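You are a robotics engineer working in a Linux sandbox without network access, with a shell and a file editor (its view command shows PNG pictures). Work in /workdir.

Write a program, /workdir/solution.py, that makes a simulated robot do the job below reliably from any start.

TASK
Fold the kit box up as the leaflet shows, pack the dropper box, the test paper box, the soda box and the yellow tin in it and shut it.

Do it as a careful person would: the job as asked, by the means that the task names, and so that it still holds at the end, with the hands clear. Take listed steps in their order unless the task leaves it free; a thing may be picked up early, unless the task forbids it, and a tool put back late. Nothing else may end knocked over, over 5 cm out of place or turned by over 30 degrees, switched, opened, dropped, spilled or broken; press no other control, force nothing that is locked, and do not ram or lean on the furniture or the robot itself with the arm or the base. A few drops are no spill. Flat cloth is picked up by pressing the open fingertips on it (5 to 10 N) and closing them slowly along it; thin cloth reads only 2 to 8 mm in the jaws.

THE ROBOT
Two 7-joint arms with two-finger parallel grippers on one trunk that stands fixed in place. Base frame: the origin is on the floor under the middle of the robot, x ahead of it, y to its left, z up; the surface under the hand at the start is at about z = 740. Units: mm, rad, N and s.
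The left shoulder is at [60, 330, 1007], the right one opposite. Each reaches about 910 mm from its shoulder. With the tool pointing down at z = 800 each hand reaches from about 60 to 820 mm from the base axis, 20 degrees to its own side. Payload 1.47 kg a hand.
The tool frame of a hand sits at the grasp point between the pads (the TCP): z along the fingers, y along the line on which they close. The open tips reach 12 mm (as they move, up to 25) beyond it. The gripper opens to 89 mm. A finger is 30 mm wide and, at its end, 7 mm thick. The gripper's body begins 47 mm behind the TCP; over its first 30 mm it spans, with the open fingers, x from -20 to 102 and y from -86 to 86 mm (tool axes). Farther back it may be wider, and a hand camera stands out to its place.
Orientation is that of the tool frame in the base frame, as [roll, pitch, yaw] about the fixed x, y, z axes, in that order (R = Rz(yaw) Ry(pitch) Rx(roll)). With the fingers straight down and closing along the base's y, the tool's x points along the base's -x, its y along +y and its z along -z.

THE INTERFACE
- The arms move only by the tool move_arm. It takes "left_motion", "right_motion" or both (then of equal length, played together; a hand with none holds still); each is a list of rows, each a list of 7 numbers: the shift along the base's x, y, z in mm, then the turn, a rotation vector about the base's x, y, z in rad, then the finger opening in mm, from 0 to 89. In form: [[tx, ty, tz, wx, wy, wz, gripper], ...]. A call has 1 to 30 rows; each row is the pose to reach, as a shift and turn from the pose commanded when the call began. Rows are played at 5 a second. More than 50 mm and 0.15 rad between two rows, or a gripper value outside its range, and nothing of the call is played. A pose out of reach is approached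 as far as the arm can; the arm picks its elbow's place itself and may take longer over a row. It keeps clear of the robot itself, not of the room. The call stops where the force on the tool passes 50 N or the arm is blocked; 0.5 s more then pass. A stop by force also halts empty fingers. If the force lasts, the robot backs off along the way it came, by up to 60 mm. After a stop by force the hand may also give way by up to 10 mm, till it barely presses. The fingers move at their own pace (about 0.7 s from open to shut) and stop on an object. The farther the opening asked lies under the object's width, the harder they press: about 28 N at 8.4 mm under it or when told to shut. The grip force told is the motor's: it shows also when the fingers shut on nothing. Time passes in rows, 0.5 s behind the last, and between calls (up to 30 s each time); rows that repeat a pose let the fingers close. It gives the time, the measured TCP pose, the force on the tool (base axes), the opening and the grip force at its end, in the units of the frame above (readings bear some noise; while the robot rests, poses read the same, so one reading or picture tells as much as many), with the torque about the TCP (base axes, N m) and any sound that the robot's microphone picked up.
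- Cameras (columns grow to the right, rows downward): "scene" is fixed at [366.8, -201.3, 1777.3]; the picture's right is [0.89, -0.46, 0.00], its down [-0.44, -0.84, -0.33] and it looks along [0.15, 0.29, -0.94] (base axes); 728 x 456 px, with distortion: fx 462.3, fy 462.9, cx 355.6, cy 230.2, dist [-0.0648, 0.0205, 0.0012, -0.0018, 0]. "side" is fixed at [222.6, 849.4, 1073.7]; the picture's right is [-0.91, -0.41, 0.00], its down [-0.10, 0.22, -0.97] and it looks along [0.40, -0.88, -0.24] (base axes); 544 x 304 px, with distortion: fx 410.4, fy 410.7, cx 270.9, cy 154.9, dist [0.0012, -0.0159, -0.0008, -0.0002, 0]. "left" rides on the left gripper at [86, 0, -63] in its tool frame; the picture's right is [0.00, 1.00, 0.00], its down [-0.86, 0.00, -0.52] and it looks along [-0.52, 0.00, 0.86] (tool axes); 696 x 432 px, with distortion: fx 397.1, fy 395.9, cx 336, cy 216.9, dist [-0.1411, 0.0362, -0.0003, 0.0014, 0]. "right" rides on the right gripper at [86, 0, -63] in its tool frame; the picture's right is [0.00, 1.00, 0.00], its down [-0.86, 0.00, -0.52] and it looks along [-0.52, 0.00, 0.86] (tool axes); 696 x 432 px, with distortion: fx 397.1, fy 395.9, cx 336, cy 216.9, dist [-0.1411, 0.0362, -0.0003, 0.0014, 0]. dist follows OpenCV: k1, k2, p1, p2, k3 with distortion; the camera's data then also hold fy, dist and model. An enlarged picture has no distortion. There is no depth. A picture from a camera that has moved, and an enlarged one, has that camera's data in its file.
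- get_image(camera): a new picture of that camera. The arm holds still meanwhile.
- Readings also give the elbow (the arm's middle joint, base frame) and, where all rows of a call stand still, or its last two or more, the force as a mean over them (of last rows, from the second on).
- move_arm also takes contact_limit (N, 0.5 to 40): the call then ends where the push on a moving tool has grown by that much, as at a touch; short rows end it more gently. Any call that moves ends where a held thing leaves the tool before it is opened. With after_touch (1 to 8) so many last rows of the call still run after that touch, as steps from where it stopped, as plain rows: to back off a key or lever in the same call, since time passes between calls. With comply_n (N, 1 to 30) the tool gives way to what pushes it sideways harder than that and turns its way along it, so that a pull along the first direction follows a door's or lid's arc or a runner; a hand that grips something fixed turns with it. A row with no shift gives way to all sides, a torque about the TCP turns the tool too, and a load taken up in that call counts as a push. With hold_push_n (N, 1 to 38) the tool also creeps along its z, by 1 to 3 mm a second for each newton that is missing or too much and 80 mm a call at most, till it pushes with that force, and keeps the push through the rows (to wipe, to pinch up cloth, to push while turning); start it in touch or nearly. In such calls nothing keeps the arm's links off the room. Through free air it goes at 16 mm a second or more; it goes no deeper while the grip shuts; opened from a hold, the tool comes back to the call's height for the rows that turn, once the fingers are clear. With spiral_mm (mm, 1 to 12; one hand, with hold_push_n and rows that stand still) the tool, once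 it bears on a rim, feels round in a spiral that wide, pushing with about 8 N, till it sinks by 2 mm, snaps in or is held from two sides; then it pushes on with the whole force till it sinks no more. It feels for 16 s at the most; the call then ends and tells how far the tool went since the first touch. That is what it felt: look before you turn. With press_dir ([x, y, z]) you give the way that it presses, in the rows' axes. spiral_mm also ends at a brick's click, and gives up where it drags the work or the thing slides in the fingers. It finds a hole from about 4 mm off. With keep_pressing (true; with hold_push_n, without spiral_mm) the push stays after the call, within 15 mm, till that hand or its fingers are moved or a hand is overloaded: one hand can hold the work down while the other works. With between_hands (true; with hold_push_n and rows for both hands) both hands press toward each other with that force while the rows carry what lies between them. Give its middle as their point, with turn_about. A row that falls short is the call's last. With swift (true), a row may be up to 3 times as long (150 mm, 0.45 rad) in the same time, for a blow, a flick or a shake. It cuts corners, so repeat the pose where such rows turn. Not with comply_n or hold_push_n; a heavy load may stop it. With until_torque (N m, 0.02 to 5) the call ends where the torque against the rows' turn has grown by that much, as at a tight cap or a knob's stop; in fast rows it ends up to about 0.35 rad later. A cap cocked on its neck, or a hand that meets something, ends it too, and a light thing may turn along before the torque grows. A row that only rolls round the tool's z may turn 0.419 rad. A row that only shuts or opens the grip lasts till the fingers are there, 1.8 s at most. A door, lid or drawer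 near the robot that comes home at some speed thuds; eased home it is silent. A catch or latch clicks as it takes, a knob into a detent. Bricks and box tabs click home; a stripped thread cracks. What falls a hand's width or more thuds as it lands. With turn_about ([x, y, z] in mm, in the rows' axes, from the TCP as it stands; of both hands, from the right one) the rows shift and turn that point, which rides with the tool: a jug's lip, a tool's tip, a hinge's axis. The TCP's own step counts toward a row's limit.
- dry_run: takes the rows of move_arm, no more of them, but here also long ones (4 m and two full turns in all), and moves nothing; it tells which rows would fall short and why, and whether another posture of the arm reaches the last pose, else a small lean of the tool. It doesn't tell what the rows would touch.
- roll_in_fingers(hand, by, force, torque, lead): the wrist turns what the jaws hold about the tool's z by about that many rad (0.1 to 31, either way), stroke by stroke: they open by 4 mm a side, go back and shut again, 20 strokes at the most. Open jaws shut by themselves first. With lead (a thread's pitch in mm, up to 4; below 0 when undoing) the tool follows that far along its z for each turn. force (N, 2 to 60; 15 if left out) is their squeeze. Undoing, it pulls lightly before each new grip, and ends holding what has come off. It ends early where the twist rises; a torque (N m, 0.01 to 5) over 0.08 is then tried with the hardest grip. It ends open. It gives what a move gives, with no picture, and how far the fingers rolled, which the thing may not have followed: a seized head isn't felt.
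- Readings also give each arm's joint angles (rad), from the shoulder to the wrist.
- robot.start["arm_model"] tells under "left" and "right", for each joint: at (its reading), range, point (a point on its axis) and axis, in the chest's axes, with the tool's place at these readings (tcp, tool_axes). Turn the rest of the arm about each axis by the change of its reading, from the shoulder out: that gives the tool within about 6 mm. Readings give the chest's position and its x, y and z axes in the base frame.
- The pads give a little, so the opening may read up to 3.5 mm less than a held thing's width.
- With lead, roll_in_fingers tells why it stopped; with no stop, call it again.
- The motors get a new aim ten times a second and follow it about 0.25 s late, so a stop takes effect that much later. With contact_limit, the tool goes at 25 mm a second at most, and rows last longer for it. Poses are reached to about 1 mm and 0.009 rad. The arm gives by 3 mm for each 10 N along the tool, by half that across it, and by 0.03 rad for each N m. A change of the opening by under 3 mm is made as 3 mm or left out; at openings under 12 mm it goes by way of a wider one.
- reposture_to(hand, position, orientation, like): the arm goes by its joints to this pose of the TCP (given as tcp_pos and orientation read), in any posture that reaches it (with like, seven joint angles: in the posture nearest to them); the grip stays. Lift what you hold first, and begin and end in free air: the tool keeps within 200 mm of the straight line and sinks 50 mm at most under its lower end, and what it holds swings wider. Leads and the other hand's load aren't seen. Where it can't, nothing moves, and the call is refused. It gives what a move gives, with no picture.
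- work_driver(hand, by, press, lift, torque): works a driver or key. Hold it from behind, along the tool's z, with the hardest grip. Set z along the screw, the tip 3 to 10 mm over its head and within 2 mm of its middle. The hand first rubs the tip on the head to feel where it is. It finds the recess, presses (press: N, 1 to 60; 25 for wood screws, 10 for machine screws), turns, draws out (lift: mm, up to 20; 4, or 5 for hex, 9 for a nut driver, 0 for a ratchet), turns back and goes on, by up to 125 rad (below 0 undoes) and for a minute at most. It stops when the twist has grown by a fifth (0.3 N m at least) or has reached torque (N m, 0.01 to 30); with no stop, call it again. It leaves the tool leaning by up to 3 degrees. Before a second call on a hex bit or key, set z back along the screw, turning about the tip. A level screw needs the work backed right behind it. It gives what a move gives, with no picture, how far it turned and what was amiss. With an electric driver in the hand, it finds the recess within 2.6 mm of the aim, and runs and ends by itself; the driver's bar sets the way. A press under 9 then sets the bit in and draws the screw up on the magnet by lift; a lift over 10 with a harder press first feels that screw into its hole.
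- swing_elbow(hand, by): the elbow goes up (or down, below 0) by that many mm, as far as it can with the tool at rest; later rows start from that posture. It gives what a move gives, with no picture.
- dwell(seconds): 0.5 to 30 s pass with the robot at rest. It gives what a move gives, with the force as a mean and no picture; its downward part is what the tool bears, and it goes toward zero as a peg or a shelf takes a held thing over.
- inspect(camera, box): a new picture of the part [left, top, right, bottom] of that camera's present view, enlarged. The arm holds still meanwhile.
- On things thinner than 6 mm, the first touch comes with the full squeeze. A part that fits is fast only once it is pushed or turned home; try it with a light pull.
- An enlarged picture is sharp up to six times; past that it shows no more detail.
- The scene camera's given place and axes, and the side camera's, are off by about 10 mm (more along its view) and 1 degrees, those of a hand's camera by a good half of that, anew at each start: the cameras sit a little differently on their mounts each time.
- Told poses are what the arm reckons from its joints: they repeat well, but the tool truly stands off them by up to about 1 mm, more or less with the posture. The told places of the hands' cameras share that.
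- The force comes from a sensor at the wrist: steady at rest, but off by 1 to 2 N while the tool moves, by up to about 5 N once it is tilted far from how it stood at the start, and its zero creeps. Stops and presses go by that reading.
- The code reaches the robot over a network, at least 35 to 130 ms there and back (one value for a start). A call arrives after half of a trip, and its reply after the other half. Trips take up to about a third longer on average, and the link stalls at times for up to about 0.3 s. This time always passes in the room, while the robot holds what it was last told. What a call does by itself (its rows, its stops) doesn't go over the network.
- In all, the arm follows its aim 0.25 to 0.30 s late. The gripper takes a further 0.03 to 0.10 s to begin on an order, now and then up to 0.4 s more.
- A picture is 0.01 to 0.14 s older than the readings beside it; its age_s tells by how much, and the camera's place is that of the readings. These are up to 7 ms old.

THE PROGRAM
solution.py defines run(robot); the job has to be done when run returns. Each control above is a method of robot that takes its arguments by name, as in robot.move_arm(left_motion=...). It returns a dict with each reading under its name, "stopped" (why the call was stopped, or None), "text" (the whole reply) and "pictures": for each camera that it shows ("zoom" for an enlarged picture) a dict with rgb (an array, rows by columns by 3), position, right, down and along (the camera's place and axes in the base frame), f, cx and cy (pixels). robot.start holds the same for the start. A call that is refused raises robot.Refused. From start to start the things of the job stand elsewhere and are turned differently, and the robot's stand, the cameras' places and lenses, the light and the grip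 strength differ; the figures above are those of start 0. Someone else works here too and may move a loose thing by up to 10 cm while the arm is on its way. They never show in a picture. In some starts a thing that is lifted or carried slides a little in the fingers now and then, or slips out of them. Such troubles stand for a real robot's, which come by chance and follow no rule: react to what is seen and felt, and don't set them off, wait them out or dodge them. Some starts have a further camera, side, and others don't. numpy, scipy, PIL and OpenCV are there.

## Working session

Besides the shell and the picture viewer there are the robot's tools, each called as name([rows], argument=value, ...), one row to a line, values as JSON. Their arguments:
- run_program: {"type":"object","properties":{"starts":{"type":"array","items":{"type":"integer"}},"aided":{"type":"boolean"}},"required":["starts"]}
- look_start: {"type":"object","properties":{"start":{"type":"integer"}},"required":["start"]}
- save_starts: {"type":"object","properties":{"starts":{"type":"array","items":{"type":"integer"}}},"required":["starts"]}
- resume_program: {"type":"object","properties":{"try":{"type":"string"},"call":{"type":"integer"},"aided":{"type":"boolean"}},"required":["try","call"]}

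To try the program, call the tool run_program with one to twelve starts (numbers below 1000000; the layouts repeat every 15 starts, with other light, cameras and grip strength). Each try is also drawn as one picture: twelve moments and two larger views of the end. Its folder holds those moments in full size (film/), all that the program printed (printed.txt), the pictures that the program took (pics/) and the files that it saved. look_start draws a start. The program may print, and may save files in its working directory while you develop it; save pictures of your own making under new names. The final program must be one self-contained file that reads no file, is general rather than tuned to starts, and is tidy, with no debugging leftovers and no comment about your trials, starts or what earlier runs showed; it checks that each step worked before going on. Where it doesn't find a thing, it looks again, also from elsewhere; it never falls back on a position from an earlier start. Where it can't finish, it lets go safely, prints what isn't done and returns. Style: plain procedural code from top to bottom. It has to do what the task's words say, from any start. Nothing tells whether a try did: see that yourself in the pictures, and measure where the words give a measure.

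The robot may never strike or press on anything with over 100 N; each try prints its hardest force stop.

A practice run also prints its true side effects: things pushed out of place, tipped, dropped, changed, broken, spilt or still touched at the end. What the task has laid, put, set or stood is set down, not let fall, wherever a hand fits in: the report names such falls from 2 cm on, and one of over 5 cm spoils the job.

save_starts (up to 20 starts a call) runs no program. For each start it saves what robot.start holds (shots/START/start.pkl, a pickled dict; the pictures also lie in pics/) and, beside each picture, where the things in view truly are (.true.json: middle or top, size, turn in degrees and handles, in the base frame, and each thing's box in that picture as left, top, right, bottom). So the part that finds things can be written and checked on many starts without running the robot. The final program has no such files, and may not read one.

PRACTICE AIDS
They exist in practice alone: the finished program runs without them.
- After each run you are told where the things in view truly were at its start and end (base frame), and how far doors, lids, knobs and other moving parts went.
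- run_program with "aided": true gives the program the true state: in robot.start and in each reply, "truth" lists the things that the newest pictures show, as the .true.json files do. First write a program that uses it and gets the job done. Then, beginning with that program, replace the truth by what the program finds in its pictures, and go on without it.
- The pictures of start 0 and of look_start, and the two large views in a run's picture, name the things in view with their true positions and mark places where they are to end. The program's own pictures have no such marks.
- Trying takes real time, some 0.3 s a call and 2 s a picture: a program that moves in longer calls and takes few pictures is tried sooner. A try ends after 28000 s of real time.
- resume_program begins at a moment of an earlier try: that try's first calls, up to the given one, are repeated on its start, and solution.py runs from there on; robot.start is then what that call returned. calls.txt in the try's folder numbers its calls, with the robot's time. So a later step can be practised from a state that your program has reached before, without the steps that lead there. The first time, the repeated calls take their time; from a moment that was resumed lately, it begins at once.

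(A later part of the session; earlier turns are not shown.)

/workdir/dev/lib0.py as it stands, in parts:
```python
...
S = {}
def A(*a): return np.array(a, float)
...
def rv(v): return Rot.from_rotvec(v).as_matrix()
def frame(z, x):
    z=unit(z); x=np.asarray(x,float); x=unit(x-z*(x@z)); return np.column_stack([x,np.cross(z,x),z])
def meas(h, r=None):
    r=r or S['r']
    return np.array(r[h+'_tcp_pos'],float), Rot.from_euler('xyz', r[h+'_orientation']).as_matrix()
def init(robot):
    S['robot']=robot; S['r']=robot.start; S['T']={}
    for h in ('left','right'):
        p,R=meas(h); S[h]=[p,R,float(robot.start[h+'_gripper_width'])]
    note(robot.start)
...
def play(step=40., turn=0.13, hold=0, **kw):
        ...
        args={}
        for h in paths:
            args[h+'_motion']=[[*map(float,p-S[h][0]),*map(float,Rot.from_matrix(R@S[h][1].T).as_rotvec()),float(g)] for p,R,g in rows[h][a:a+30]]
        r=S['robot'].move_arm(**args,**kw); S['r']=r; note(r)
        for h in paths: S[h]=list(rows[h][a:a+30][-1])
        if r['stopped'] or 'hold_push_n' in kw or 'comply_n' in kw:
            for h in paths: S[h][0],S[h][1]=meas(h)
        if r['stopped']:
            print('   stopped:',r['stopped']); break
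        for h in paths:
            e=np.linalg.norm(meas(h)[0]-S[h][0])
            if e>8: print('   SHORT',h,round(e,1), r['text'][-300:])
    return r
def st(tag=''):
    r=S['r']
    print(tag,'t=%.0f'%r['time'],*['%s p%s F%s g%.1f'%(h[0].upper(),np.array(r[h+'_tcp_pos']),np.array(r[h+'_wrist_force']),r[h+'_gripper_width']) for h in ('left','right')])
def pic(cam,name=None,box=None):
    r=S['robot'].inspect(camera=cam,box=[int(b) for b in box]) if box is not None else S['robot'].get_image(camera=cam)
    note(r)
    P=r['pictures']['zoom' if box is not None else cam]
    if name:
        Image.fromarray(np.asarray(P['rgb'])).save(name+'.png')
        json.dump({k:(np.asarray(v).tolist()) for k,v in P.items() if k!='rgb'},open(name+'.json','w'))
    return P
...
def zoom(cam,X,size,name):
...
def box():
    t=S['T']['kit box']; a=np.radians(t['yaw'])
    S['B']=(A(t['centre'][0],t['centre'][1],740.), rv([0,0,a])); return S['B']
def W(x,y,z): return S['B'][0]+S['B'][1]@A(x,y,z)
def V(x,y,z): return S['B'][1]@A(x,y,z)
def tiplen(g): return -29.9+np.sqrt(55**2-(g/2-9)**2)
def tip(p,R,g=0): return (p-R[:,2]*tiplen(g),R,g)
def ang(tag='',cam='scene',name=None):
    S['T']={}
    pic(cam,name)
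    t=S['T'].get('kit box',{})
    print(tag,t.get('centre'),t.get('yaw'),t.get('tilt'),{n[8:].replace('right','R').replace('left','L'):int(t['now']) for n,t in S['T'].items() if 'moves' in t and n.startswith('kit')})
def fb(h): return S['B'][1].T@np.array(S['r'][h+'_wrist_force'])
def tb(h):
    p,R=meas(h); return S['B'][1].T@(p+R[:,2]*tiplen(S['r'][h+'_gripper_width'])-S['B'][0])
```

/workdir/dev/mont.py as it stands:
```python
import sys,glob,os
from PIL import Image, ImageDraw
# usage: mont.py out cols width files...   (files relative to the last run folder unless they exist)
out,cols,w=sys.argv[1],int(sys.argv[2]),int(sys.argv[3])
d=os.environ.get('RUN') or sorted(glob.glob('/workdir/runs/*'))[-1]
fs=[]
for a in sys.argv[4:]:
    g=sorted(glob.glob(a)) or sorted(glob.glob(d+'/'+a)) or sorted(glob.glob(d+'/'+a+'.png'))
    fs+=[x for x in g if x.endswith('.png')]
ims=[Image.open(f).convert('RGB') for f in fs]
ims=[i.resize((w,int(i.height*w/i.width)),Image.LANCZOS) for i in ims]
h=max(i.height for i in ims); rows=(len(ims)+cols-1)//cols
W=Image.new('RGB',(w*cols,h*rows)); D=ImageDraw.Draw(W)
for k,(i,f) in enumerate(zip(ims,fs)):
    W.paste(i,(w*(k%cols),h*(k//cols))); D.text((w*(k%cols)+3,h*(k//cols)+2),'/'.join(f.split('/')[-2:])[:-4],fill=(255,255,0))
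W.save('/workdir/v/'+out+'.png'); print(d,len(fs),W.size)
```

View /workdir/v/rect.png

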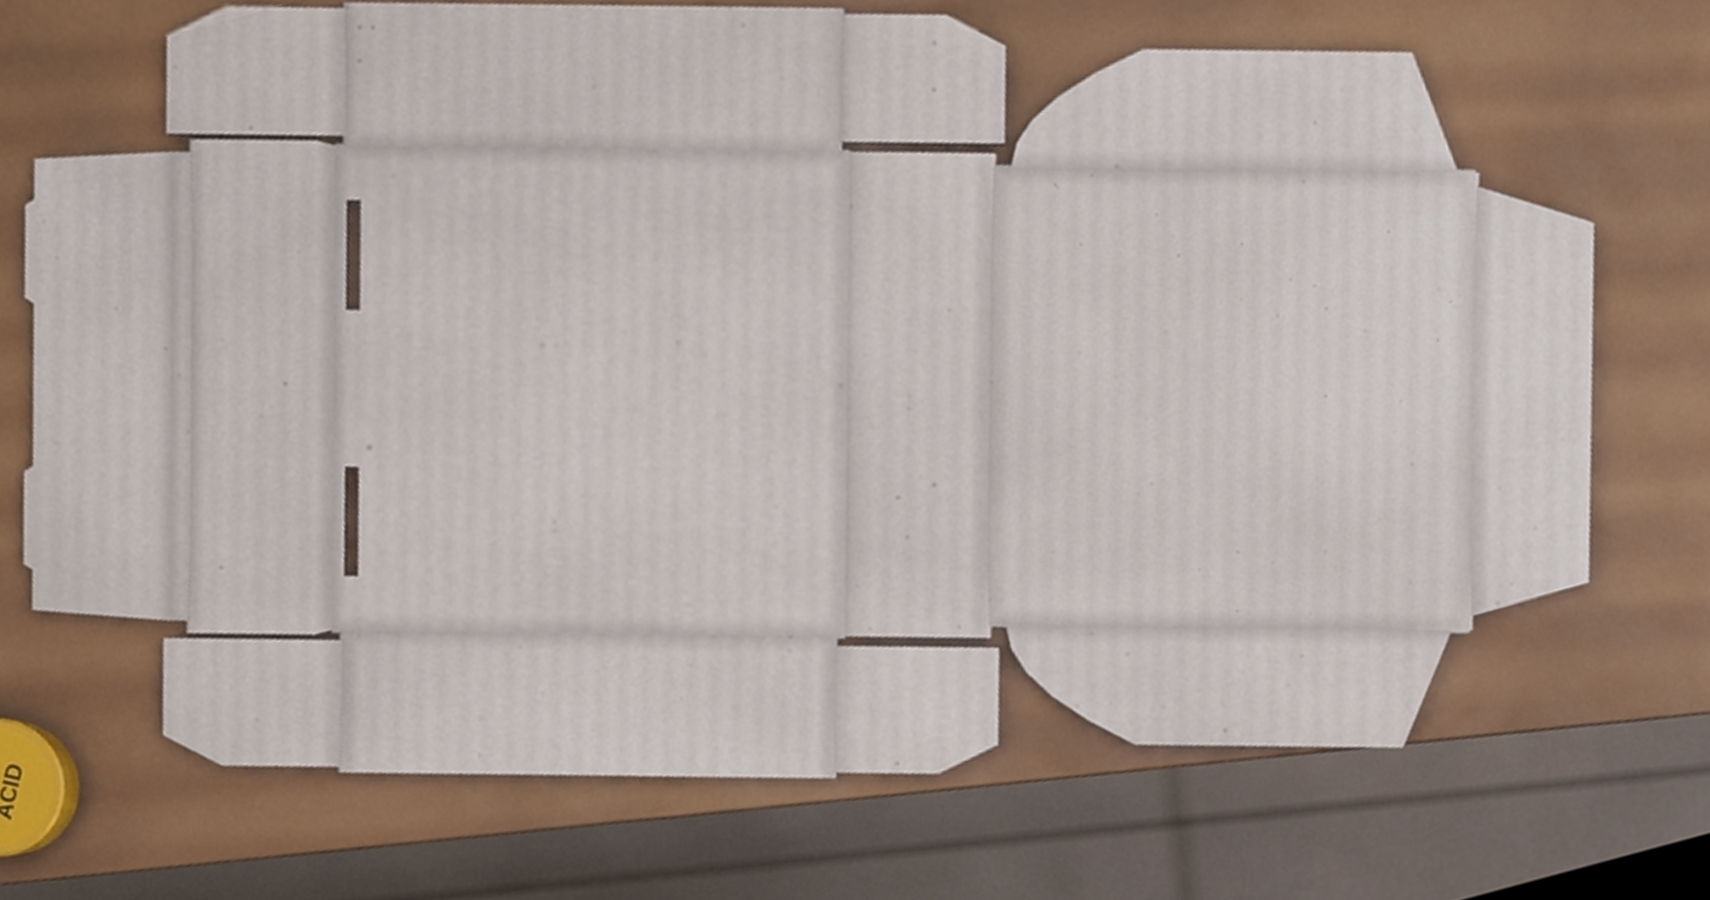

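```bash
cd /workdir; d=$(ls -d runs/* | tail -1); head -16 $d/printed.txt | cut -c1-200; python3 dev/mont.py m 2 600 a film/05*
```

```text
 t=4 L p[611.  120.1 821.2] F[ 0.3  0.4 -0.5] g0.0 R p[462.   39.8 823.4] F[-0.1 -0.3  0.1] g0.0
 t=5 L p[611.9 120.3 774.2] F[ 0.2 -0.1 -0.2] g0.0 R p[452.6  40.3 772.6] F[-0.1  0.1  0. ] g0.0
   stopped: stopped in row 6 (left hand): the force on the tool changed by as much as was asked; the commanded pose now lies on the row's line, as far along as the tool got
 t=7 L p[611.5 120.5 767.1] F[0.3 0.3 0.9] g0.0 R p[452.2  40.3 772.6] F[ 0.  -0.2  0.1] g0.0
[ -0.2 -39.9   5.3]
 t=8 L p[612.  120.4 766.4] F[-2.   1.9  7.1] g0.0 R p[452.1  40.3 772.6] F[0. 0. 0.] g0.0
   stopped: stopped in row 10 (right hand): the force on the tool changed by as much as was asked; the commanded pose now lies on the row's line, as far along as the tool got
 t=11 L p[612.1 120.4 766.9] F[-0.1  0.5  1.7] g0.0 R p[452.4  40.7 764.2] F[-0.1  0.   0.4] g0.0
[149.7  45.2  -0.2]
   stopped: stopped in row 8 (right hand): the force on the tool changed by as much as was asked; the commanded pose now lies on the row's line, as far along as the tool got
 t=14 L p[612.2 120.7 767.1] F[0.5 0.4 0.7] g0.0 R p[457.6  40.  764.7] F[-0.1  0.4  0. ] g0.0
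[144.5  45.4   0.3]
0.5 [144.6  45.4   0.4] [ 0.1 -0.1 -0.2] [-0.4 -0.4  0.3]
1 [143.4  45.1   0.5] [-0.1 -0.  -0.1] [-0.1 -0.1 -0.1]
1.5 [143.4  45.1   0.5] [ 0.1  0.3 -0.2] [ 0.  -0.2  0.1]
3 [142.4  45.    3.8] [0.2 0.2 0.1] [-0.2 -0.  -0.2]
/workdir/runs/004_start4 2 (1200, 375)
```

View /workdir/v/m.png

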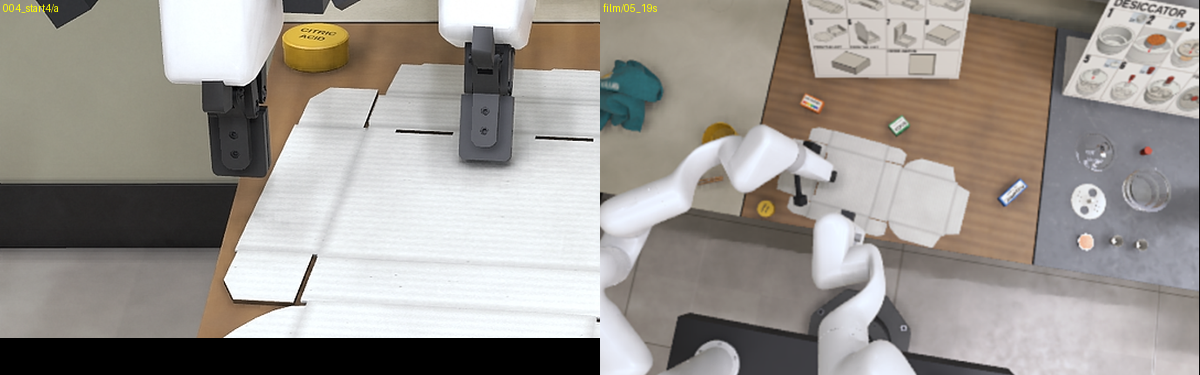

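```bash
cd /workdir; cat > dev/e2.py <<'E'
def run(robot):
    init(robot); box()
    RL=frame(V(0,0.5,-1),V(1,0,0))
    RR=frame(V(0,0,-1),V(0,-1,0))
    play(left=[tip(W(0,-40,60),RL)],right=[tip(W(140,45,60),RR)])
    play(left=[tip(W(0,-40,12),RL)],right=[tip(W(143,45,8),RR)])
    play(left=[tip(W(0,-40,0),RL)],contact_limit=3,step=2); print(tb('left'))
    play(left=[(None,None,None)],hold=6,hold_push_n=20,keep_pressing=True,press_dir=[0,0,-1]); st()
    play(right=[tip(W(143,45,-3),RR)],contact_limit=2,step=1); st(); print(tb('right'))
    z0=tb('right')[2]
    play(right=[tip(W(143,45,z0+0.6),RR)])
    play(right=[tip(W(130,45,z0+0.6),RR)],contact_limit=2,step=1); st(); print(tb('right'))
    x0=tb('right')[0]
    rad=x0-7-81
    for dx in (0.5,1,1.5):
        play(right=[tip(W(x0-dx,45,z0+0.6),RR)],hold=2); print(dx,tb('right'),fb('right'),fb('left'))
    zoom('side',W(130,45,10),80,'a0')
    for a in (3,6,10,15,20,30,40):
        b=np.radians(a)
        play(right=[tip(W(81+7+rad*np.cos(b)-1.5,45,z0+0.6+rad*np.sin(b)),RR)],hold=2); 
        S['T']={}; pic('side'); print(a,tb('right'),fb('right'),fb('left'),S['T']['kit box right side']['now'])
    zoom('side',W(100,0,20),200,'a')
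    play(right=[tip(W(170,45,30),RR)]); ang('released','side')
    robot.dwell(seconds=10); ang('later','side')
    zoom('side',W(100,0,20),200,'b')
E
sed -i "s/            print('   stopped:',r\['stopped'\]); break/            print('   stopped:',r['stopped'][:90]); break/" dev/lib0.py
cat dev/lib0.py dev/e2.py > solution.py
```

```text
(no output)
```

run_program(starts=[4], aided=true)

```text
start 4: the program ran to its end; ended at 43 s after 32 calls; force stops 0; side effects: kit box is still touched; picture: runs/005_start4/film.png
truly, at the start (base frame, mm): kit box middle [606.0, 70.0, 741.0], turned 174.0 degrees; dropper box middle [648.0, -390.0, 750.0], turned 141.0 degrees; kit box inside top [606.0, 68.0, 743.0], turned 174.0 degrees; test paper box middle [811.0, 211.0, 749.0], turned -107.0 degrees; soda box middle [786.0, -47.0, 750.0], turned 138.0 degrees; yellow tin middle [492.0, 278.0, 749.0], turned -19.0 degrees; kit box right lid wing middle [486.0, -138.0, 741.0], turned to 0.0 degrees (shut 90.0, open 0.0); kit box right back ear middle [489.0, -28.0, 741.0], turned to 0.0 degrees (shut 90.0, open 0.0); kit box lid middle [582.0, -145.0, 741.0], turned to 0.0 degrees (shut 90.0, open 0.0); kit box lid flap middle [571.0, -246.0, 741.0], turned to 0.0 degrees (shut 90.0, open 0.0); kit box right front ear middle [513.0, 193.0, 741.0], turned to -0.0 degrees (shut 90.0, open 0.0); kit box back wall middle [593.0, -40.0, 741.0], turned to -0.0 degrees (shut 90.0, open 0.0); kit box right side middle [501.0, 81.0, 741.0], turned to 0.0 degrees (shut 90.0, open 0.0); kit box left lid wing middle [676.0, -159.0, 741.0], turned to 0.0 degrees (shut 90.0, open 0.0); kit box wall top middle [621.0, 207.0, 741.0], turned to -0.0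 degrees (shut 90.0, open 0.0); kit box front wall middle [618.0, 180.0, 741.0], turned to -0.0 degrees (shut 90.0, open 0.0)
truly, at the end (base frame, mm): kit box middle [608.0, 68.0, 741.0], turned 174.0 degrees; dropper box middle [648.0, -390.0, 750.0], turned 141.0 degrees; kit box inside top [607.0, 67.0, 743.0], turned 174.0 degrees; test paper box middle [811.0, 211.0, 749.0], turned -107.0 degrees; soda box middle [786.0, -47.0, 750.0], turned 138.0 degrees; yellow tin middle [492.0, 278.0, 749.0], turned -19.0 degrees; kit box front wall middle [620.0, 178.0, 741.0], turned to 0.0 degrees (shut 90.0, open 0.0); kit box wall top middle [623.0, 206.0, 742.0], turned to -0.0 degrees (shut 90.0, open 0.0); kit box right side middle [503.0, 80.0, 741.0], turned to 0.0 degrees (shut 90.0, open 0.0); kit box right back ear middle [490.0, -29.0, 742.0], turned to 0.1 degrees (shut 90.0, open 0.0); kit box inner wall middle [626.0, 232.0, 742.0], turned to -0.0 degrees (shut 90.0, open 0.0); kit box left side middle [713.0, 56.0, 742.0], turned to 0.0 degrees (shut 90.0, open 0.0); kit box right front ear middle [515.0, 192.0, 742.0], turned to 0.0 degrees (shut 90.0, open 0.0); kit box left front ear middle [725.0, 168.0, 742.0], turned to 0.0 degrees (shut 90.0, open 0.0); kit box back wall middle [595.0, -42.0, 741.0], turned to 0.0 degrees (shut 90.0, open 0.0); kit box left back ear middle [700.0, -53.0, 742.0], turned to 0.0 degrees (shut 90.0, open 0.0)
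truly, parts that move: kit box right lid wing turns from 90 (shut) to 0 (open) degrees: 0 at the start, 0 to 0 on the way, 0 at the end; kit box right back ear turns from 90 (shut) to 0 (open) degrees: 0 at the start, 0 to 0.1 on the way, 0.1 at the end; kit box lid turns from 90 (shut) to 0 (open) degrees: 0 at the start, 0 to 0 on the way, 0 at the end; kit box lid flap turns from 90 (shut) to 0 (open) degrees: 0 at the start, 0 to 0 on the way, 0 at the end; kit box right front ear turns from 90 (shut) to 0 (open) degrees: -0 at the start, -0 to -0 on the way, 0 at the end; kit box back wall turns from 90 (shut) to 0 (open) degrees: -0 at the start, -0 to -0 on the way, 0 at the end; kit box right side turns from 90 (shut) to 0 (open) degrees: 0 at the start, 0 to 0 on the way, 0 at the end; kit box left lid wing turns from 90 (shut) to 0 (open) degrees: 0 at the start, 0 to 0 on the way, 0 at the end
   stopped: stopped in row 6 (left hand): the force on the tool changed by as much as was asked; the c
[ -0.2 -40.    5.4]
 t=10 L p[612.6 120.1 765.7] F[-5.4  3.6 19.8] g0.0 R p[458.1  40.  772.9] F[ 0.3 -0.4 -0.2] g0.0
   stopped: stopped in row 10 (right hand): the force on the tool changed by as much as was asked; the
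 t=12 L p[612.7 120.  765.7] F[-5.2  3.3 19.5] g0.0 R p[457.8  39.5 764.3] F[-0.1  0.2  0.2] g0.0
[144.2  45.9  -0.1]
   stopped: stopped in row 10 (right hand): the force on the tool changed by as much as was asked; the
 t=16 L p[612.8 119.9 765.7] F[-4.7  3.3 19.5] g0.0 R p[468.1  40.4 766.1] F[-0.6  0.2  2.3] g0.0
[134.1  43.9   1.7]
0.5 [134.   44.    1.3] [ 0.6 -1.9  4. ] [ 5.  -2.7 19.6]
1 [133.9  44.1   1.3] [ 2.  -0.9  4.7] [ 4.6 -2.6 19.4]
1.5 [133.8  44.2   1.3] [ 2.  -1.1  4.5] [ 4.6 -2.4 19.5]
3 [133.   45.3   2.4] [ 0.6 -1.   2.8] [ 4.6 -2.3 19.3] -0.0
6 [132.5  45.4   3.8] [-0.1  0.2  0.3] [ 4.3 -2.2 19.3] 0.0
10 [132.   45.6   7.3] [-0.1  0.2 -0.1] [ 4.2 -2.2 19.5] 0.0
15 [131.5  45.6  11.4] [-0.1  0.1 -0.2] [ 4.4 -2.3 19.5] 0.0
20 [130.3  45.   15.3] [-0.1  0.2  0.1] [ 4.1 -2.4 19.3] 0.0
30 [126.4  45.4  21.9] [-0.2  0.1  0. ] [ 3.9 -2.  19.4] 0.0
40 [121.8  45.5  28.7] [-0.2  0.1  0.2] [ 4.1 -2.2 18.9] 0.0
released [607.0, 68.0, 741.0] 174.0 0 {'front wall': 0, 'wall top': 0, 'R side': 0, 'R back ear': 0, 'inner wall': 0, 'L side': 0, 'R front ear': 0, 'L front ear': 0, 'back wall': 0, 'L back ear': 0}
later [608.0, 68.0, 741.0] 174.0 0 {'front wall': 0, 'wall top': 0, 'R side': 0, 'R back ear': 0, 'inner wall': 0, 'L side': 0, 'R front ear': 0, 'L front ear': 0, 'back wall': 0, 'L back ear': 0}
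```

```bash
cd /workdir; d=$(ls -d runs/* | tail -1); head -14 $d/printed.txt | cut -c1-200; python3 dev/mont.py m 3 500 a0 a b
```

```text
   stopped: stopped in row 6 (left hand): the force on the tool changed by as much as was asked; the c
[ -0.2 -40.    5.4]
 t=10 L p[612.6 120.1 765.7] F[-5.4  3.6 19.8] g0.0 R p[458.1  40.  772.9] F[ 0.3 -0.4 -0.2] g0.0
   stopped: stopped in row 10 (right hand): the force on the tool changed by as much as was asked; the
 t=12 L p[612.7 120.  765.7] F[-5.2  3.3 19.5] g0.0 R p[457.8  39.5 764.3] F[-0.1  0.2  0.2] g0.0
[144.2  45.9  -0.1]
   stopped: stopped in row 10 (right hand): the force on the tool changed by as much as was asked; the
 t=16 L p[612.8 119.9 765.7] F[-4.7  3.3 19.5] g0.0 R p[468.1  40.4 766.1] F[-0.6  0.2  2.3] g0.0
[134.1  43.9   1.7]
0.5 [134.   44.    1.3] [ 0.6 -1.9  4. ] [ 5.  -2.7 19.6]
1 [133.9  44.1   1.3] [ 2.  -0.9  4.7] [ 4.6 -2.6 19.4]
1.5 [133.8  44.2   1.3] [ 2.  -1.1  4.5] [ 4.6 -2.4 19.5]
3 [133.   45.3   2.4] [ 0.6 -1.   2.8] [ 4.6 -2.3 19.3] -0.0
6 [132.5  45.4   3.8] [-0.1  0.2  0.3] [ 4.3 -2.2 19.3] 0.0
/workdir/runs/005_start4 3 (1500, 282)
```

View /workdir/v/m.png

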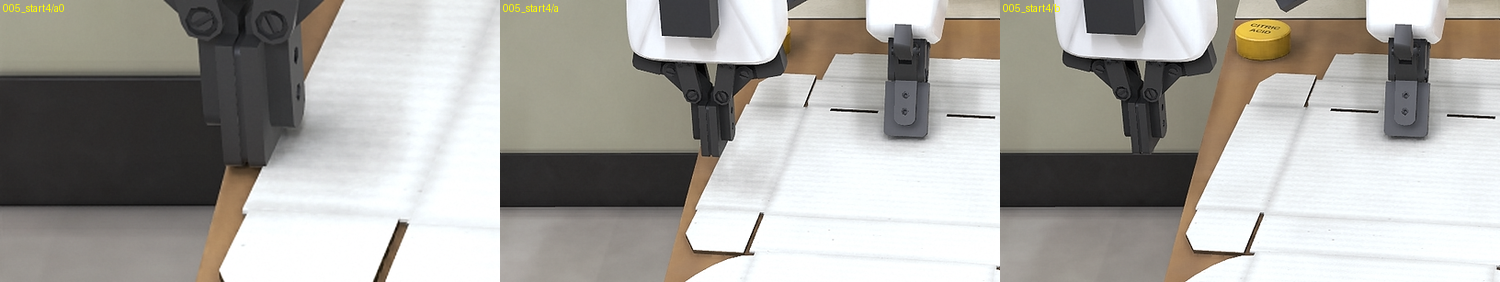

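```bash
cd /workdir; cat > dev/e2.py <<'E'
def pad(p,R,g,s): return (p-R[:,2]*tiplen(g)-R[:,1]*s*g/2,R,g)
def run(robot):
    init(robot); box()
    RL=frame(V(0,0.5,-1),V(1,0,0))
    RR=frame(V(-0.09,0,-1),V(0,-1,0))
    s=np.sign(RR[:,1]@V(1,0,0)); g=70
    def pb():
        p,R=meas('right'); return S['B'][1].T@(p+R[:,2]*tiplen(g)+R[:,1]*s*g/2-S['B'][0])
    play(left=[tip(W(-20,-50,60),RL)],right=[pad(W(136,55,60),RR,g,s)])
    play(left=[tip(W(-20,-50,12),RL)],right=[pad(W(136,55,8),RR,g,s)])
    play(left=[tip(W(-20,-50,0),RL)],contact_limit=3,step=2); print(tb('left'))
    play(left=[(None,None,None)],hold=6,hold_push_n=20,keep_pressing=True,press_dir=[0,0,-1]); st()
    play(right=[pad(W(136,55,-3),RR,g,s)],contact_limit=2,step=1); st(); print(pb())
    z0=pb()[2]
    play(right=[pad(W(134,55,z0+0.2),RR,g,s)])
    play(right=[pad(W(122,55,z0+0.2),RR,g,s)],contact_limit=2,step=1); st(); print(pb())
    x0=pb()[0]
    rad=x0-81
    for dx in (0.5,1,1.5,2):
        play(right=[pad(W(x0-dx,55,z0+0.2),RR,g,s)],hold=2); print(dx,pb(),fb('right'),fb('left'))
    zoom('side',W(130,45,10),80,'a0')
    for a in (3,6,10,15,20,30,40):
        b=np.radians(a)
        R=rv(V(0,1,0)*b*0.0)@RR
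        play(right=[pad(W(81+(rad-2)*np.cos(b),55,z0+0.2+(rad-2)*np.sin(b)),R,g,s)],hold=2); 
        S['T']={}; pic('side'); print(a,pb(),fb('right'),fb('left'),S['T']['kit box right side']['now'])
    zoom('side',W(100,0,20),200,'a')
    play(right=[pad(W(150,55,40),RR,g,s)]); ang('released','side')
    robot.dwell(seconds=10); ang('later','side')
    zoom('side',W(100,0,20),200,'b')
E
cat dev/lib0.py dev/e2.py > solution.py
```

```text
(no output)
```

run_program(starts=[4], aided=true)

```text
start 4: the program ran to its end; ended at 44 s after 33 calls; force stops 0; side effects: kit box is still touched; picture: runs/006_start4/film.png
truly, at the start (base frame, mm): kit box middle [606.0, 70.0, 741.0], turned 174.0 degrees; dropper box middle [648.0, -390.0, 750.0], turned 141.0 degrees; kit box inside top [606.0, 68.0, 743.0], turned 174.0 degrees; test paper box middle [811.0, 211.0, 749.0], turned -107.0 degrees; soda box middle [786.0, -47.0, 750.0], turned 138.0 degrees; yellow tin middle [492.0, 278.0, 749.0], turned -19.0 degrees; kit box right lid wing middle [486.0, -138.0, 741.0], turned to 0.0 degrees (shut 90.0, open 0.0); kit box right back ear middle [489.0, -28.0, 741.0], turned to 0.0 degrees (shut 90.0, open 0.0); kit box lid middle [582.0, -145.0, 741.0], turned to 0.0 degrees (shut 90.0, open 0.0); kit box lid flap middle [571.0, -246.0, 741.0], turned to 0.0 degrees (shut 90.0, open 0.0); kit box right front ear middle [513.0, 193.0, 741.0], turned to -0.0 degrees (shut 90.0, open 0.0); kit box back wall middle [593.0, -40.0, 741.0], turned to -0.0 degrees (shut 90.0, open 0.0); kit box right side middle [501.0, 81.0, 741.0], turned to 0.0 degrees (shut 90.0, open 0.0); kit box left lid wing middle [676.0, -159.0, 741.0], turned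 to 0.0 degrees (shut 90.0, open 0.0); kit box wall top middle [621.0, 207.0, 741.0], turned to -0.0 degrees (shut 90.0, open 0.0); kit box front wall middle [618.0, 180.0, 741.0], turned to -0.0 degrees (shut 90.0, open 0.0)
truly, at the end (base frame, mm): kit box middle [608.0, 68.0, 741.0], turned 174.0 degrees; dropper box middle [648.0, -390.0, 750.0], turned 141.0 degrees; kit box inside top [608.0, 66.0, 743.0], turned 174.0 degrees; test paper box middle [811.0, 211.0, 749.0], turned -107.0 degrees; soda box middle [786.0, -47.0, 750.0], turned 138.0 degrees; yellow tin middle [492.0, 278.0, 749.0], turned -19.0 degrees; kit box front wall middle [620.0, 178.0, 741.0], turned to 0.0 degrees (shut 90.0, open 0.0); kit box right side middle [503.0, 80.0, 741.0], turned to 0.0 degrees (shut 90.0, open 0.0); kit box right back ear middle [491.0, -30.0, 742.0], turned to 0.0 degrees (shut 90.0, open 0.0); kit box wall top middle [623.0, 205.0, 742.0], turned to -0.0 degrees (shut 90.0, open 0.0); kit box left front ear middle [725.0, 168.0, 742.0], turned to 0.0 degrees (shut 90.0, open 0.0); kit box left side middle [713.0, 56.0, 741.0], turned to 0.0 degrees (shut 90.0, open 0.0); kit box inner wall middle [626.0, 232.0, 742.0], turned to -0.0 degrees (shut 90.0, open 0.0); kit box right front ear middle [516.0, 191.0, 742.0], turned to 0.0 degrees (shut 90.0, open 0.0); kit box back wall middle [595.0, -42.0, 741.0], turned to 0.0 degrees (shut 90.0, open 0.0); kit box right lid wing middle [488.0, -139.0, 742.0], turned to -0.0 degrees (shut 90.0, open 0.0)
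truly, parts that move: kit box right lid wing turns from 90 (shut) to 0 (open) degrees: 0 at the start, 0 to 0 on the way, -0 at the end; kit box right back ear turns from 90 (shut) to 0 (open) degrees: 0 at the start, 0 to 0 on the way, 0 at the end; kit box lid turns from 90 (shut) to 0 (open) degrees: 0 at the start, 0 to 0 on the way, 0 at the end; kit box lid flap turns from 90 (shut) to 0 (open) degrees: 0 at the start, 0 to 0 on the way, 0 at the end; kit box right front ear turns from 90 (shut) to 0 (open) degrees: -0 at the start, -0 to -0 on the way, 0 at the end; kit box back wall turns from 90 (shut) to 0 (open) degrees: -0 at the start, -0 to -0 on the way, 0 at the end; kit box right side turns from 90 (shut) to 0 (open) degrees: 0 at the start, 0 to 0 on the way, 0 at the end; kit box left lid wing turns from 90 (shut) to 0 (open) degrees: 0 at the start, 0 to 0 on the way, 0 at the end
   stopped: stopped in row 6 (left hand): the force on the tool changed by as much as was asked; the c
[-20.2 -50.3   5.3]
 t=10 L p[634.1 127.9 765.8] F[-5.8  4.9 19.7] g0.0 R p[497.3  26.1 769.9] F[0.2 0.  0.2] g70.0
   stopped: stopped in row 11 (right hand): the force on the tool changed by as much as was asked; the
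 t=12 L p[634.2 127.8 765.8] F[-5.1  4.4 19.3] g0.0 R p[496.8  26.1 762.4] F[0.1 0.1 0.1] g70.0
[137.2  55.    0.8]
   stopped: stopped in row 8 (right hand): the force on the tool changed by as much as was asked; the 
 t=16 L p[634.4 127.7 765.8] F[-3.2  2.9 19. ] g0.0 R p[505.8  25.2 762.4] F[-0.7 -0.1  0.2] g70.0
[128.2  55.    0.8]
0.5 [127.3  54.7   1.6] [0.3 0.2 1.1] [ 3.4 -2.7 18.9]
1 [126.8  54.5   2.5] [0.4 0.5 3.2] [ 3.2 -2.6 18.8]
1.5 [126.7  54.5   2.4] [ 1.4 -0.4  3.4] [ 3.1 -2.5 18.9]
2 [126.7  54.5   2.4] [ 1.6 -0.2  3.4] [ 2.9 -2.4 18.6]
3 [125.3  55.4   3.4] [-0.1  0.2  0.6] [ 3.2 -2.6 18.6] 0.0
6 [125.7  55.2   5.6] [-0.   0.2  0.1] [ 2.9 -2.5 18.7] 0.0
10 [125.   54.7   9. ] [0.1 0.  0. ] [ 3.1 -2.3 18.8] 0.0
15 [124.5  54.8  12.3] [ 0.1  0.  -0.1] [ 2.8 -2.4 18.6] 0.0
20 [123.1  55.4  16.4] [-0.1  0.1 -0.1] [ 4.7 -3.4 20.6] 0.0
30 [120.3  54.9  23.6] [ 0.2 -0.1  0.2] [ 4.3 -3.3 20.4] 0.0
40 [115.5  54.9  29.8] [-0.   0.4  0. ] [ 4.  -3.3 20.2] 0.0
released [608.0, 68.0, 741.0] 174.0 0 {'front wall': 0, 'R side': 0, 'R back ear': 0, 'wall top': 0, 'L front ear': 0, 'L side': 0, 'inner wall': 0, 'R front ear': 0, 'back wall': 0, 'R lid wing': 0}
later [608.0, 68.0, 741.0] 174.0 0 {'front wall': 0, 'R side': 0, 'R back ear': 0, 'wall top': 0, 'L front ear': 0, 'L side': 0, 'inner wall': 0, 'R front ear': 0, 'back wall': 0, 'R lid wing': 0}
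```

```bash
cd /workdir; python3 dev/mont.py m 3 500 a0 a b
```

```text
/workdir/runs/006_start4 3 (1500, 282)
```

View /workdir/v/m.png

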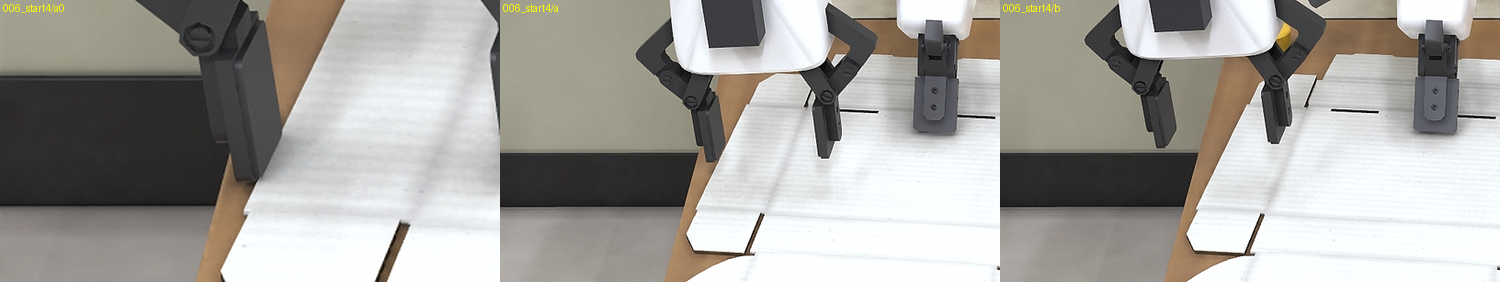

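```bash
cd /workdir; cat > dev/e2.py <<'E'
def run(robot):
    init(robot); box()
    RL=frame(V(0,0.5,-1),V(1,0,0))
    play(left=[tip(W(-40,-55,60),RL)],right=[tip(W(136,55,60),frame(V(0,0,-1),V(0,-1,0)))])
    play(left=[tip(W(-40,-55,8),RL)])
    play(left=[tip(W(-40,-55,0),RL)],contact_limit=3,step=2)
    play(left=[(None,None,None)],hold=6,hold_push_n=30,keep_pressing=True,press_dir=[0,0,-1]); st()
    for name,RR,g,off in (('pad',frame(V(-0.045,0,-1),V(0,-1,0)),85,None),('outer',frame(V(0,0,-1),V(0,-1,0)),0,-7),('narrow',frame(V(0,0,-1),V(1,0,0)),0,-15.5)):
        box()
        s=np.sign(RR[:,1]@V(1,0,0))
        o=A(0,s*g/2,tiplen(g)) if off is None else A(0,0,tiplen(g))+RR.T@V(off,0,0)
        def at(x,z): return (W(x,55,z)-RR@o,RR,g)
        def pb():
            p,R=meas('right'); return S['B'][1].T@(p+R@o-S['B'][0])
        play(right=[at(134,30),at(134,4)],hold=3)
        play(right=[at(134,-3)],contact_limit=2,step=1); z0=pb()[2]; print(name,pb())
        play(right=[at(134,z0-1)],hold=2); print(pb(),fb('right'))
        for x in (131,129,128,127,126):
            play(right=[at(x,z0-1)],hold=2,step=1); print(x,pb(),fb('right'),fb('left'))
        for z in (1,3,6,10):
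            play(right=[at(126,z0+z)],hold=2,step=1)
            S['T']={}; pic('side'); print(' up',z,pb(),fb('right'),S['T']['kit box right side']['now'])
        play(right=[at(140,12),at(140,30)]); ang('rel','side')
E
sed -i "s/            print('   stopped:',r\['stopped'\]\[:90\]); break/            if 'changed by as much' not in r['stopped']: print('   stopped:',r['stopped'][:200])\n            break/" dev/lib0.py
cat dev/lib0.py dev/e2.py > solution.py
```

```text
(no output)
```

run_program(starts=[4], aided=true)

```text
start 4: the program ran to its end; ended at 73 s after 58 calls; force stops 0; side effects: kit box is still touched; picture: runs/007_start4/film.png
truly, at the start (base frame, mm): kit box middle [606.0, 70.0, 741.0], turned 174.0 degrees; dropper box middle [648.0, -390.0, 750.0], turned 141.0 degrees; kit box inside top [606.0, 68.0, 743.0], turned 174.0 degrees; test paper box middle [811.0, 211.0, 749.0], turned -107.0 degrees; soda box middle [786.0, -47.0, 750.0], turned 138.0 degrees; yellow tin middle [492.0, 278.0, 749.0], turned -19.0 degrees; kit box right lid wing middle [486.0, -138.0, 741.0], turned to 0.0 degrees (shut 90.0, open 0.0); kit box right back ear middle [489.0, -28.0, 741.0], turned to 0.0 degrees (shut 90.0, open 0.0); kit box lid middle [582.0, -145.0, 741.0], turned to 0.0 degrees (shut 90.0, open 0.0); kit box lid flap middle [571.0, -246.0, 741.0], turned to 0.0 degrees (shut 90.0, open 0.0); kit box right front ear middle [513.0, 193.0, 741.0], turned to -0.0 degrees (shut 90.0, open 0.0); kit box back wall middle [593.0, -40.0, 741.0], turned to -0.0 degrees (shut 90.0, open 0.0); kit box right side middle [501.0, 81.0, 741.0], turned to 0.0 degrees (shut 90.0, open 0.0); kit box left lid wing middle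 [676.0, -159.0, 741.0], turned to 0.0 degrees (shut 90.0, open 0.0); kit box wall top middle [621.0, 207.0, 741.0], turned to -0.0 degrees (shut 90.0, open 0.0); kit box front wall middle [618.0, 180.0, 741.0], turned to -0.0 degrees (shut 90.0, open 0.0)
truly, at the end (base frame, mm): kit box middle [611.0, 67.0, 741.0], turned 174.0 degrees; dropper box middle [648.0, -390.0, 750.0], turned 141.0 degrees; kit box inside top [611.0, 65.0, 743.0], turned 174.0 degrees; test paper box middle [811.0, 211.0, 749.0], turned -107.0 degrees; soda box middle [786.0, -47.0, 750.0], turned 138.0 degrees; yellow tin middle [492.0, 278.0, 749.0], turned -19.0 degrees; kit box front wall middle [622.0, 177.0, 742.0], turned to 0.1 degrees (shut 90.0, open 0.0); kit box left front ear middle [727.0, 168.0, 742.0], turned to 0.0 degrees (shut 90.0, open 0.0); kit box wall top middle [625.0, 204.0, 742.0], turned to -0.0 degrees (shut 90.0, open 0.0); kit box right side middle [506.0, 77.0, 742.0], turned to 0.7 degrees (shut 90.0, open 0.0); kit box right back ear middle [495.0, -32.0, 742.0], turned to 0.0 degrees (shut 90.0, open 0.0); kit box left side middle [716.0, 56.0, 741.0], turned to 0.1 degrees (shut 90.0, open 0.0); kit box inner wall middle [628.0, 231.0, 742.0], turned to -0.0 degrees (shut 90.0, open 0.0); kit box right front ear middle [517.0, 189.0, 742.0], turned to 0.0 degrees (shut 90.0, open 0.0); kit box back wall middle [600.0, -43.0, 741.0], turned to 0.0 degrees (shut 90.0, open 0.0); kit box right lid wing middle [494.0, -142.0, 742.0], turned to 0.0 degrees (shut 90.0, open 0.0)
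truly, parts that move: kit box right lid wing turns from 90 (shut) to 0 (open) degrees: 0 at the start, 0 to 0 on the way, 0 at the end; kit box right back ear turns from 90 (shut) to 0 (open) degrees: 0 at the start, 0 to 0 on the way, 0 at the end; kit box lid turns from 90 (shut) to 0 (open) degrees: 0 at the start, 0 to 0 on the way, 0 at the end; kit box lid flap turns from 90 (shut) to 0 (open) degrees: 0 at the start, 0 to 0 on the way, 0 at the end; kit box right front ear turns from 90 (shut) to 0 (open) degrees: -0 at the start, -0 to -0 on the way, 0 at the end; kit box back wall turns from 90 (shut) to 0 (open) degrees: -0 at the start, -0 to -0 on the way, 0 at the end; kit box right side turns from 90 (shut) to 0 (open) degrees: 0 at the start, 0 to 4.6 on the way, 0.7 at the end; kit box left lid wing turns from 90 (shut) to 0 (open) degrees: 0 at the start, 0 to 0 on the way, 0 at the end
 t=9 L p[654.5 130.6 765.6] F[-9.1  5.9 30.3] g0.0 R p[464.5  29.4 824.2] F[ 0.  -0.1 -0.1] g0.0
pad [135.2  55.5   0.2]
[133.6  54.8   0.1] [1.3 0.9 3. ]
131 [129.3  54.3   0.2] [0.6 0.5 3. ] [ 9.3 -4.6 30.3]
129 [128.9  54.4  -0.1] [2.8 0.1 3.4] [ 8.9 -4.2 30.3]
128 [128.8  54.5  -0.1] [3.3 0.3 2.6] [ 8.6 -4.1 29.9]
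127 [128.2  54.5  -0. ] [5.  1.1 3.1] [ 7.9 -4.1 29.8]
126 [127.7  54.6  -0.1] [6.2 2.4 3.6] [ 7.2 -3.9 29.6]
   stopped: stopped in row 3 (right hand): the held thing left the tool; the commanded pose is now the measured one
 up 1 [127.7  55.    0.4] [2.2 0.6 0.4] 0.2
 up 3 [127.3  55.5   1.8] [ 3.1  0.9 -0.7] 2.0
 up 6 [126.6  55.6   4. ] [ 2.8  0.8 -1.6] 4.6
 up 10 [125.8  55.3  10. ] [-0.3 -0.1 -0.2] 0.7
rel [610.0, 68.0, 741.0] 174.0 0 {'front wall': 0, 'R side': 0, 'R back ear': 0, 'L front ear': 0, 'wall top': 0, 'L side': 0, 'inner wall': 0, 'back wall': 0, 'R front ear': 0, 'R lid wing': 0}
outer [133.2  55.2   0.1]
[133.8  55.   -0.2] [-1.  -0.   1.8]
131 [132.6  54.3   0. ] [2.  0.1 2.9] [ 4.  -2.2 28.4]
129 [131.3  54.5   0. ] [1.9 0.2 3.1] [ 3.6 -2.2 28.4]
128 [129.4  54.4  -0.1] [2.4 0.5 3.1] [ 3.6 -2.1 28.5]
127 [129.4  54.3  -0.1] [3.  0.4 3.3] [ 3.3 -2.3 28.6]
126 [129.1  54.3  -0.1] [4.5 1.4 4. ] [ 3.5 -2.3 28.4]
 up 1 [129.1  54.3  -0.1] [3.9 0.7 2.2] 0.7
 up 3 [128.8  54.5   1.1] [ 2.7 -0.1 -1.1] 2.1
 up 6 [128.4  54.9   3.1] [ 2.4 -0.2 -1.1] 3.9
 up 10 [126.   54.9   9.5] [-0.1 -0.2  0.1] 0.9
rel [610.0, 67.0, 741.0] 174.0 0 {'front wall': 0, 'L front ear': 0, 'wall top': 0, 'R side': 0, 'R back ear': 0, 'L side': 0, 'inner wall': 0, 'R front ear': 0, 'back wall': 0, 'R lid wing': 0}
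narrow [135.   54.8   0.1]
[132.9  54.9  -0.3] [-0.5 -0.6  1.3]
131 [130.8  54.8  -0. ] [ 0.7 -0.4  1.4] [ 2.8 -1.2 29.4]
129 [128.9  54.7  -0.1] [ 1.8 -1.8  1.9] [ 2.5 -0.9 29.3]
128 [128.9  54.9  -0.2] [ 3.4 -1.   2.8] [ 2.5 -0.9 29.2]
127 [128.8  54.9  -0.2] [ 5.3 -0.   4.2] [ 2.5 -1.1 29.1]
126 [128.8  55.   -0.2] [7.  0.6 4.9] [ 2.1 -1.1 29.1]
 up 1 [128.7  54.9  -0.2] [5.9 0.  3.1] 0.7
 up 3 [127.8  55.4   0.4] [ 3.1 -0.9 -0.5] 1.6
 up 6 [127.7  56.4   3.5] [ 3.  -0.6 -1.3] 4.0
 up 10 [125.3  54.7   9.8] [-0.3 -0.2  0.1] 0.7
rel [611.0, 67.0, 741.0] 174.0 0 {'front wall': 0, 'L front ear': 0, 'wall top': 0, 'R side': 0, 'R back ear': 0, 'L side': 0, 'inner wall': 0, 'R front ear': 0, 'back wall': 0, 'R lid wing': 0}
```

```bash
cd /workdir; d=$(ls -d runs/* | tail -1); head -16 $d/printed.txt | cut -c1-100
```

```text
 t=9 L p[654.5 130.6 765.6] F[-9.1  5.9 30.3] g0.0 R p[464.5  29.4 824.2] F[ 0.  -0.1 -0.1] g0.0
pad [135.2  55.5   0.2]
[133.6  54.8   0.1] [1.3 0.9 3. ]
131 [129.3  54.3   0.2] [0.6 0.5 3. ] [ 9.3 -4.6 30.3]
129 [128.9  54.4  -0.1] [2.8 0.1 3.4] [ 8.9 -4.2 30.3]
128 [128.8  54.5  -0.1] [3.3 0.3 2.6] [ 8.6 -4.1 29.9]
127 [128.2  54.5  -0. ] [5.  1.1 3.1] [ 7.9 -4.1 29.8]
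126 [127.7  54.6  -0.1] [6.2 2.4 3.6] [ 7.2 -3.9 29.6]
   stopped: stopped in row 3 (right hand): the held thing left the tool; the commanded pose is now t
 up 1 [127.7  55.    0.4] [2.2 0.6 0.4] 0.2
 up 3 [127.3  55.5   1.8] [ 3.1  0.9 -0.7] 2.0
 up 6 [126.6  55.6   4. ] [ 2.8  0.8 -1.6] 4.6
 up 10 [125.8  55.3  10. ] [-0.3 -0.1 -0.2] 0.7
rel [610.0, 68.0, 741.0] 174.0 0 {'front wall': 0, 'R side': 0, 'R back ear': 0, 'L front ear': 0, '
outer [133.2  55.2   0.1]
[133.8  55.   -0.2] [-1.  -0.   1.8]
```

```bash
cd /workdir; cat > dev/e2.py <<'E'
def run(robot):
    init(robot); box()
    RL=frame(V(0,0.5,-1),V(1,0,0))
    play(left=[tip(W(-40,-55,60),RL)],right=[tip(W(136,55,60),frame(V(0,0,-1),V(0,-1,0)))])
    play(left=[tip(W(-40,-55,8),RL)])
    play(left=[tip(W(-40,-55,0),RL)],contact_limit=3,step=2)
    play(left=[(None,None,None)],hold=6,hold_push_n=30,keep_pressing=True,press_dir=[0,0,-1]); st()
    RR=frame(V(0,0,-1),V(0,-1,0)); g=0
    pic('side'); box()
    o=A(0,0,tiplen(g))+RR.T@V(-7,0,0)
    def at(x,z,R=RR): return (W(x,45,z)-R@o,R,g)
    def pb():
        p,R=meas('right'); return S['B'][1].T@(p+R@o-S['B'][0])
    def now():
        S['T']={}; pic('side'); return S['T'].get('kit box right side',{}).get('now')
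    play(right=[at(134,30),at(134,4)],hold=3)
    play(right=[at(134,-3)],contact_limit=2,step=1); z0=pb()[2]
    play(right=[at(134,z0-0.7),at(123,z0-0.7)],hold=2,step=2); print(pb(),fb('right'))
    for a in (3,6,10,15,20,30,45):
        b=np.radians(a)
        play(right=[at(81+42*np.cos(b),z0+max(0,min(47*np.sin(b),16)))],hold=2,step=1.5); print(a,pb(),fb('right'),now())
    play(right=[at(140,16)],step=10); print('rel',now()); robot.dwell(seconds=10); print(now())
    zoom('side',W(100,0,20),200,'a')
    play(right=[at(135,5)])
    for x,z in ((110,10),(95,25),(84,33),(140,33),(84,33),(70,33),(60,33),(110,33),(60,33),(50,28),(45,20),(40,14),(45,30),(60,70),(100,70)):
        play(right=[at(x,z)],hold=2,step=6); print(x,z,pb(),fb('right'),now())
    for k in range(3):
        robot.dwell(seconds=20); print(now())
    zoom('side',W(100,0,20),200,'b')
E
cat dev/lib0.py dev/e2.py > solution.py
```

```text
(no output)
```

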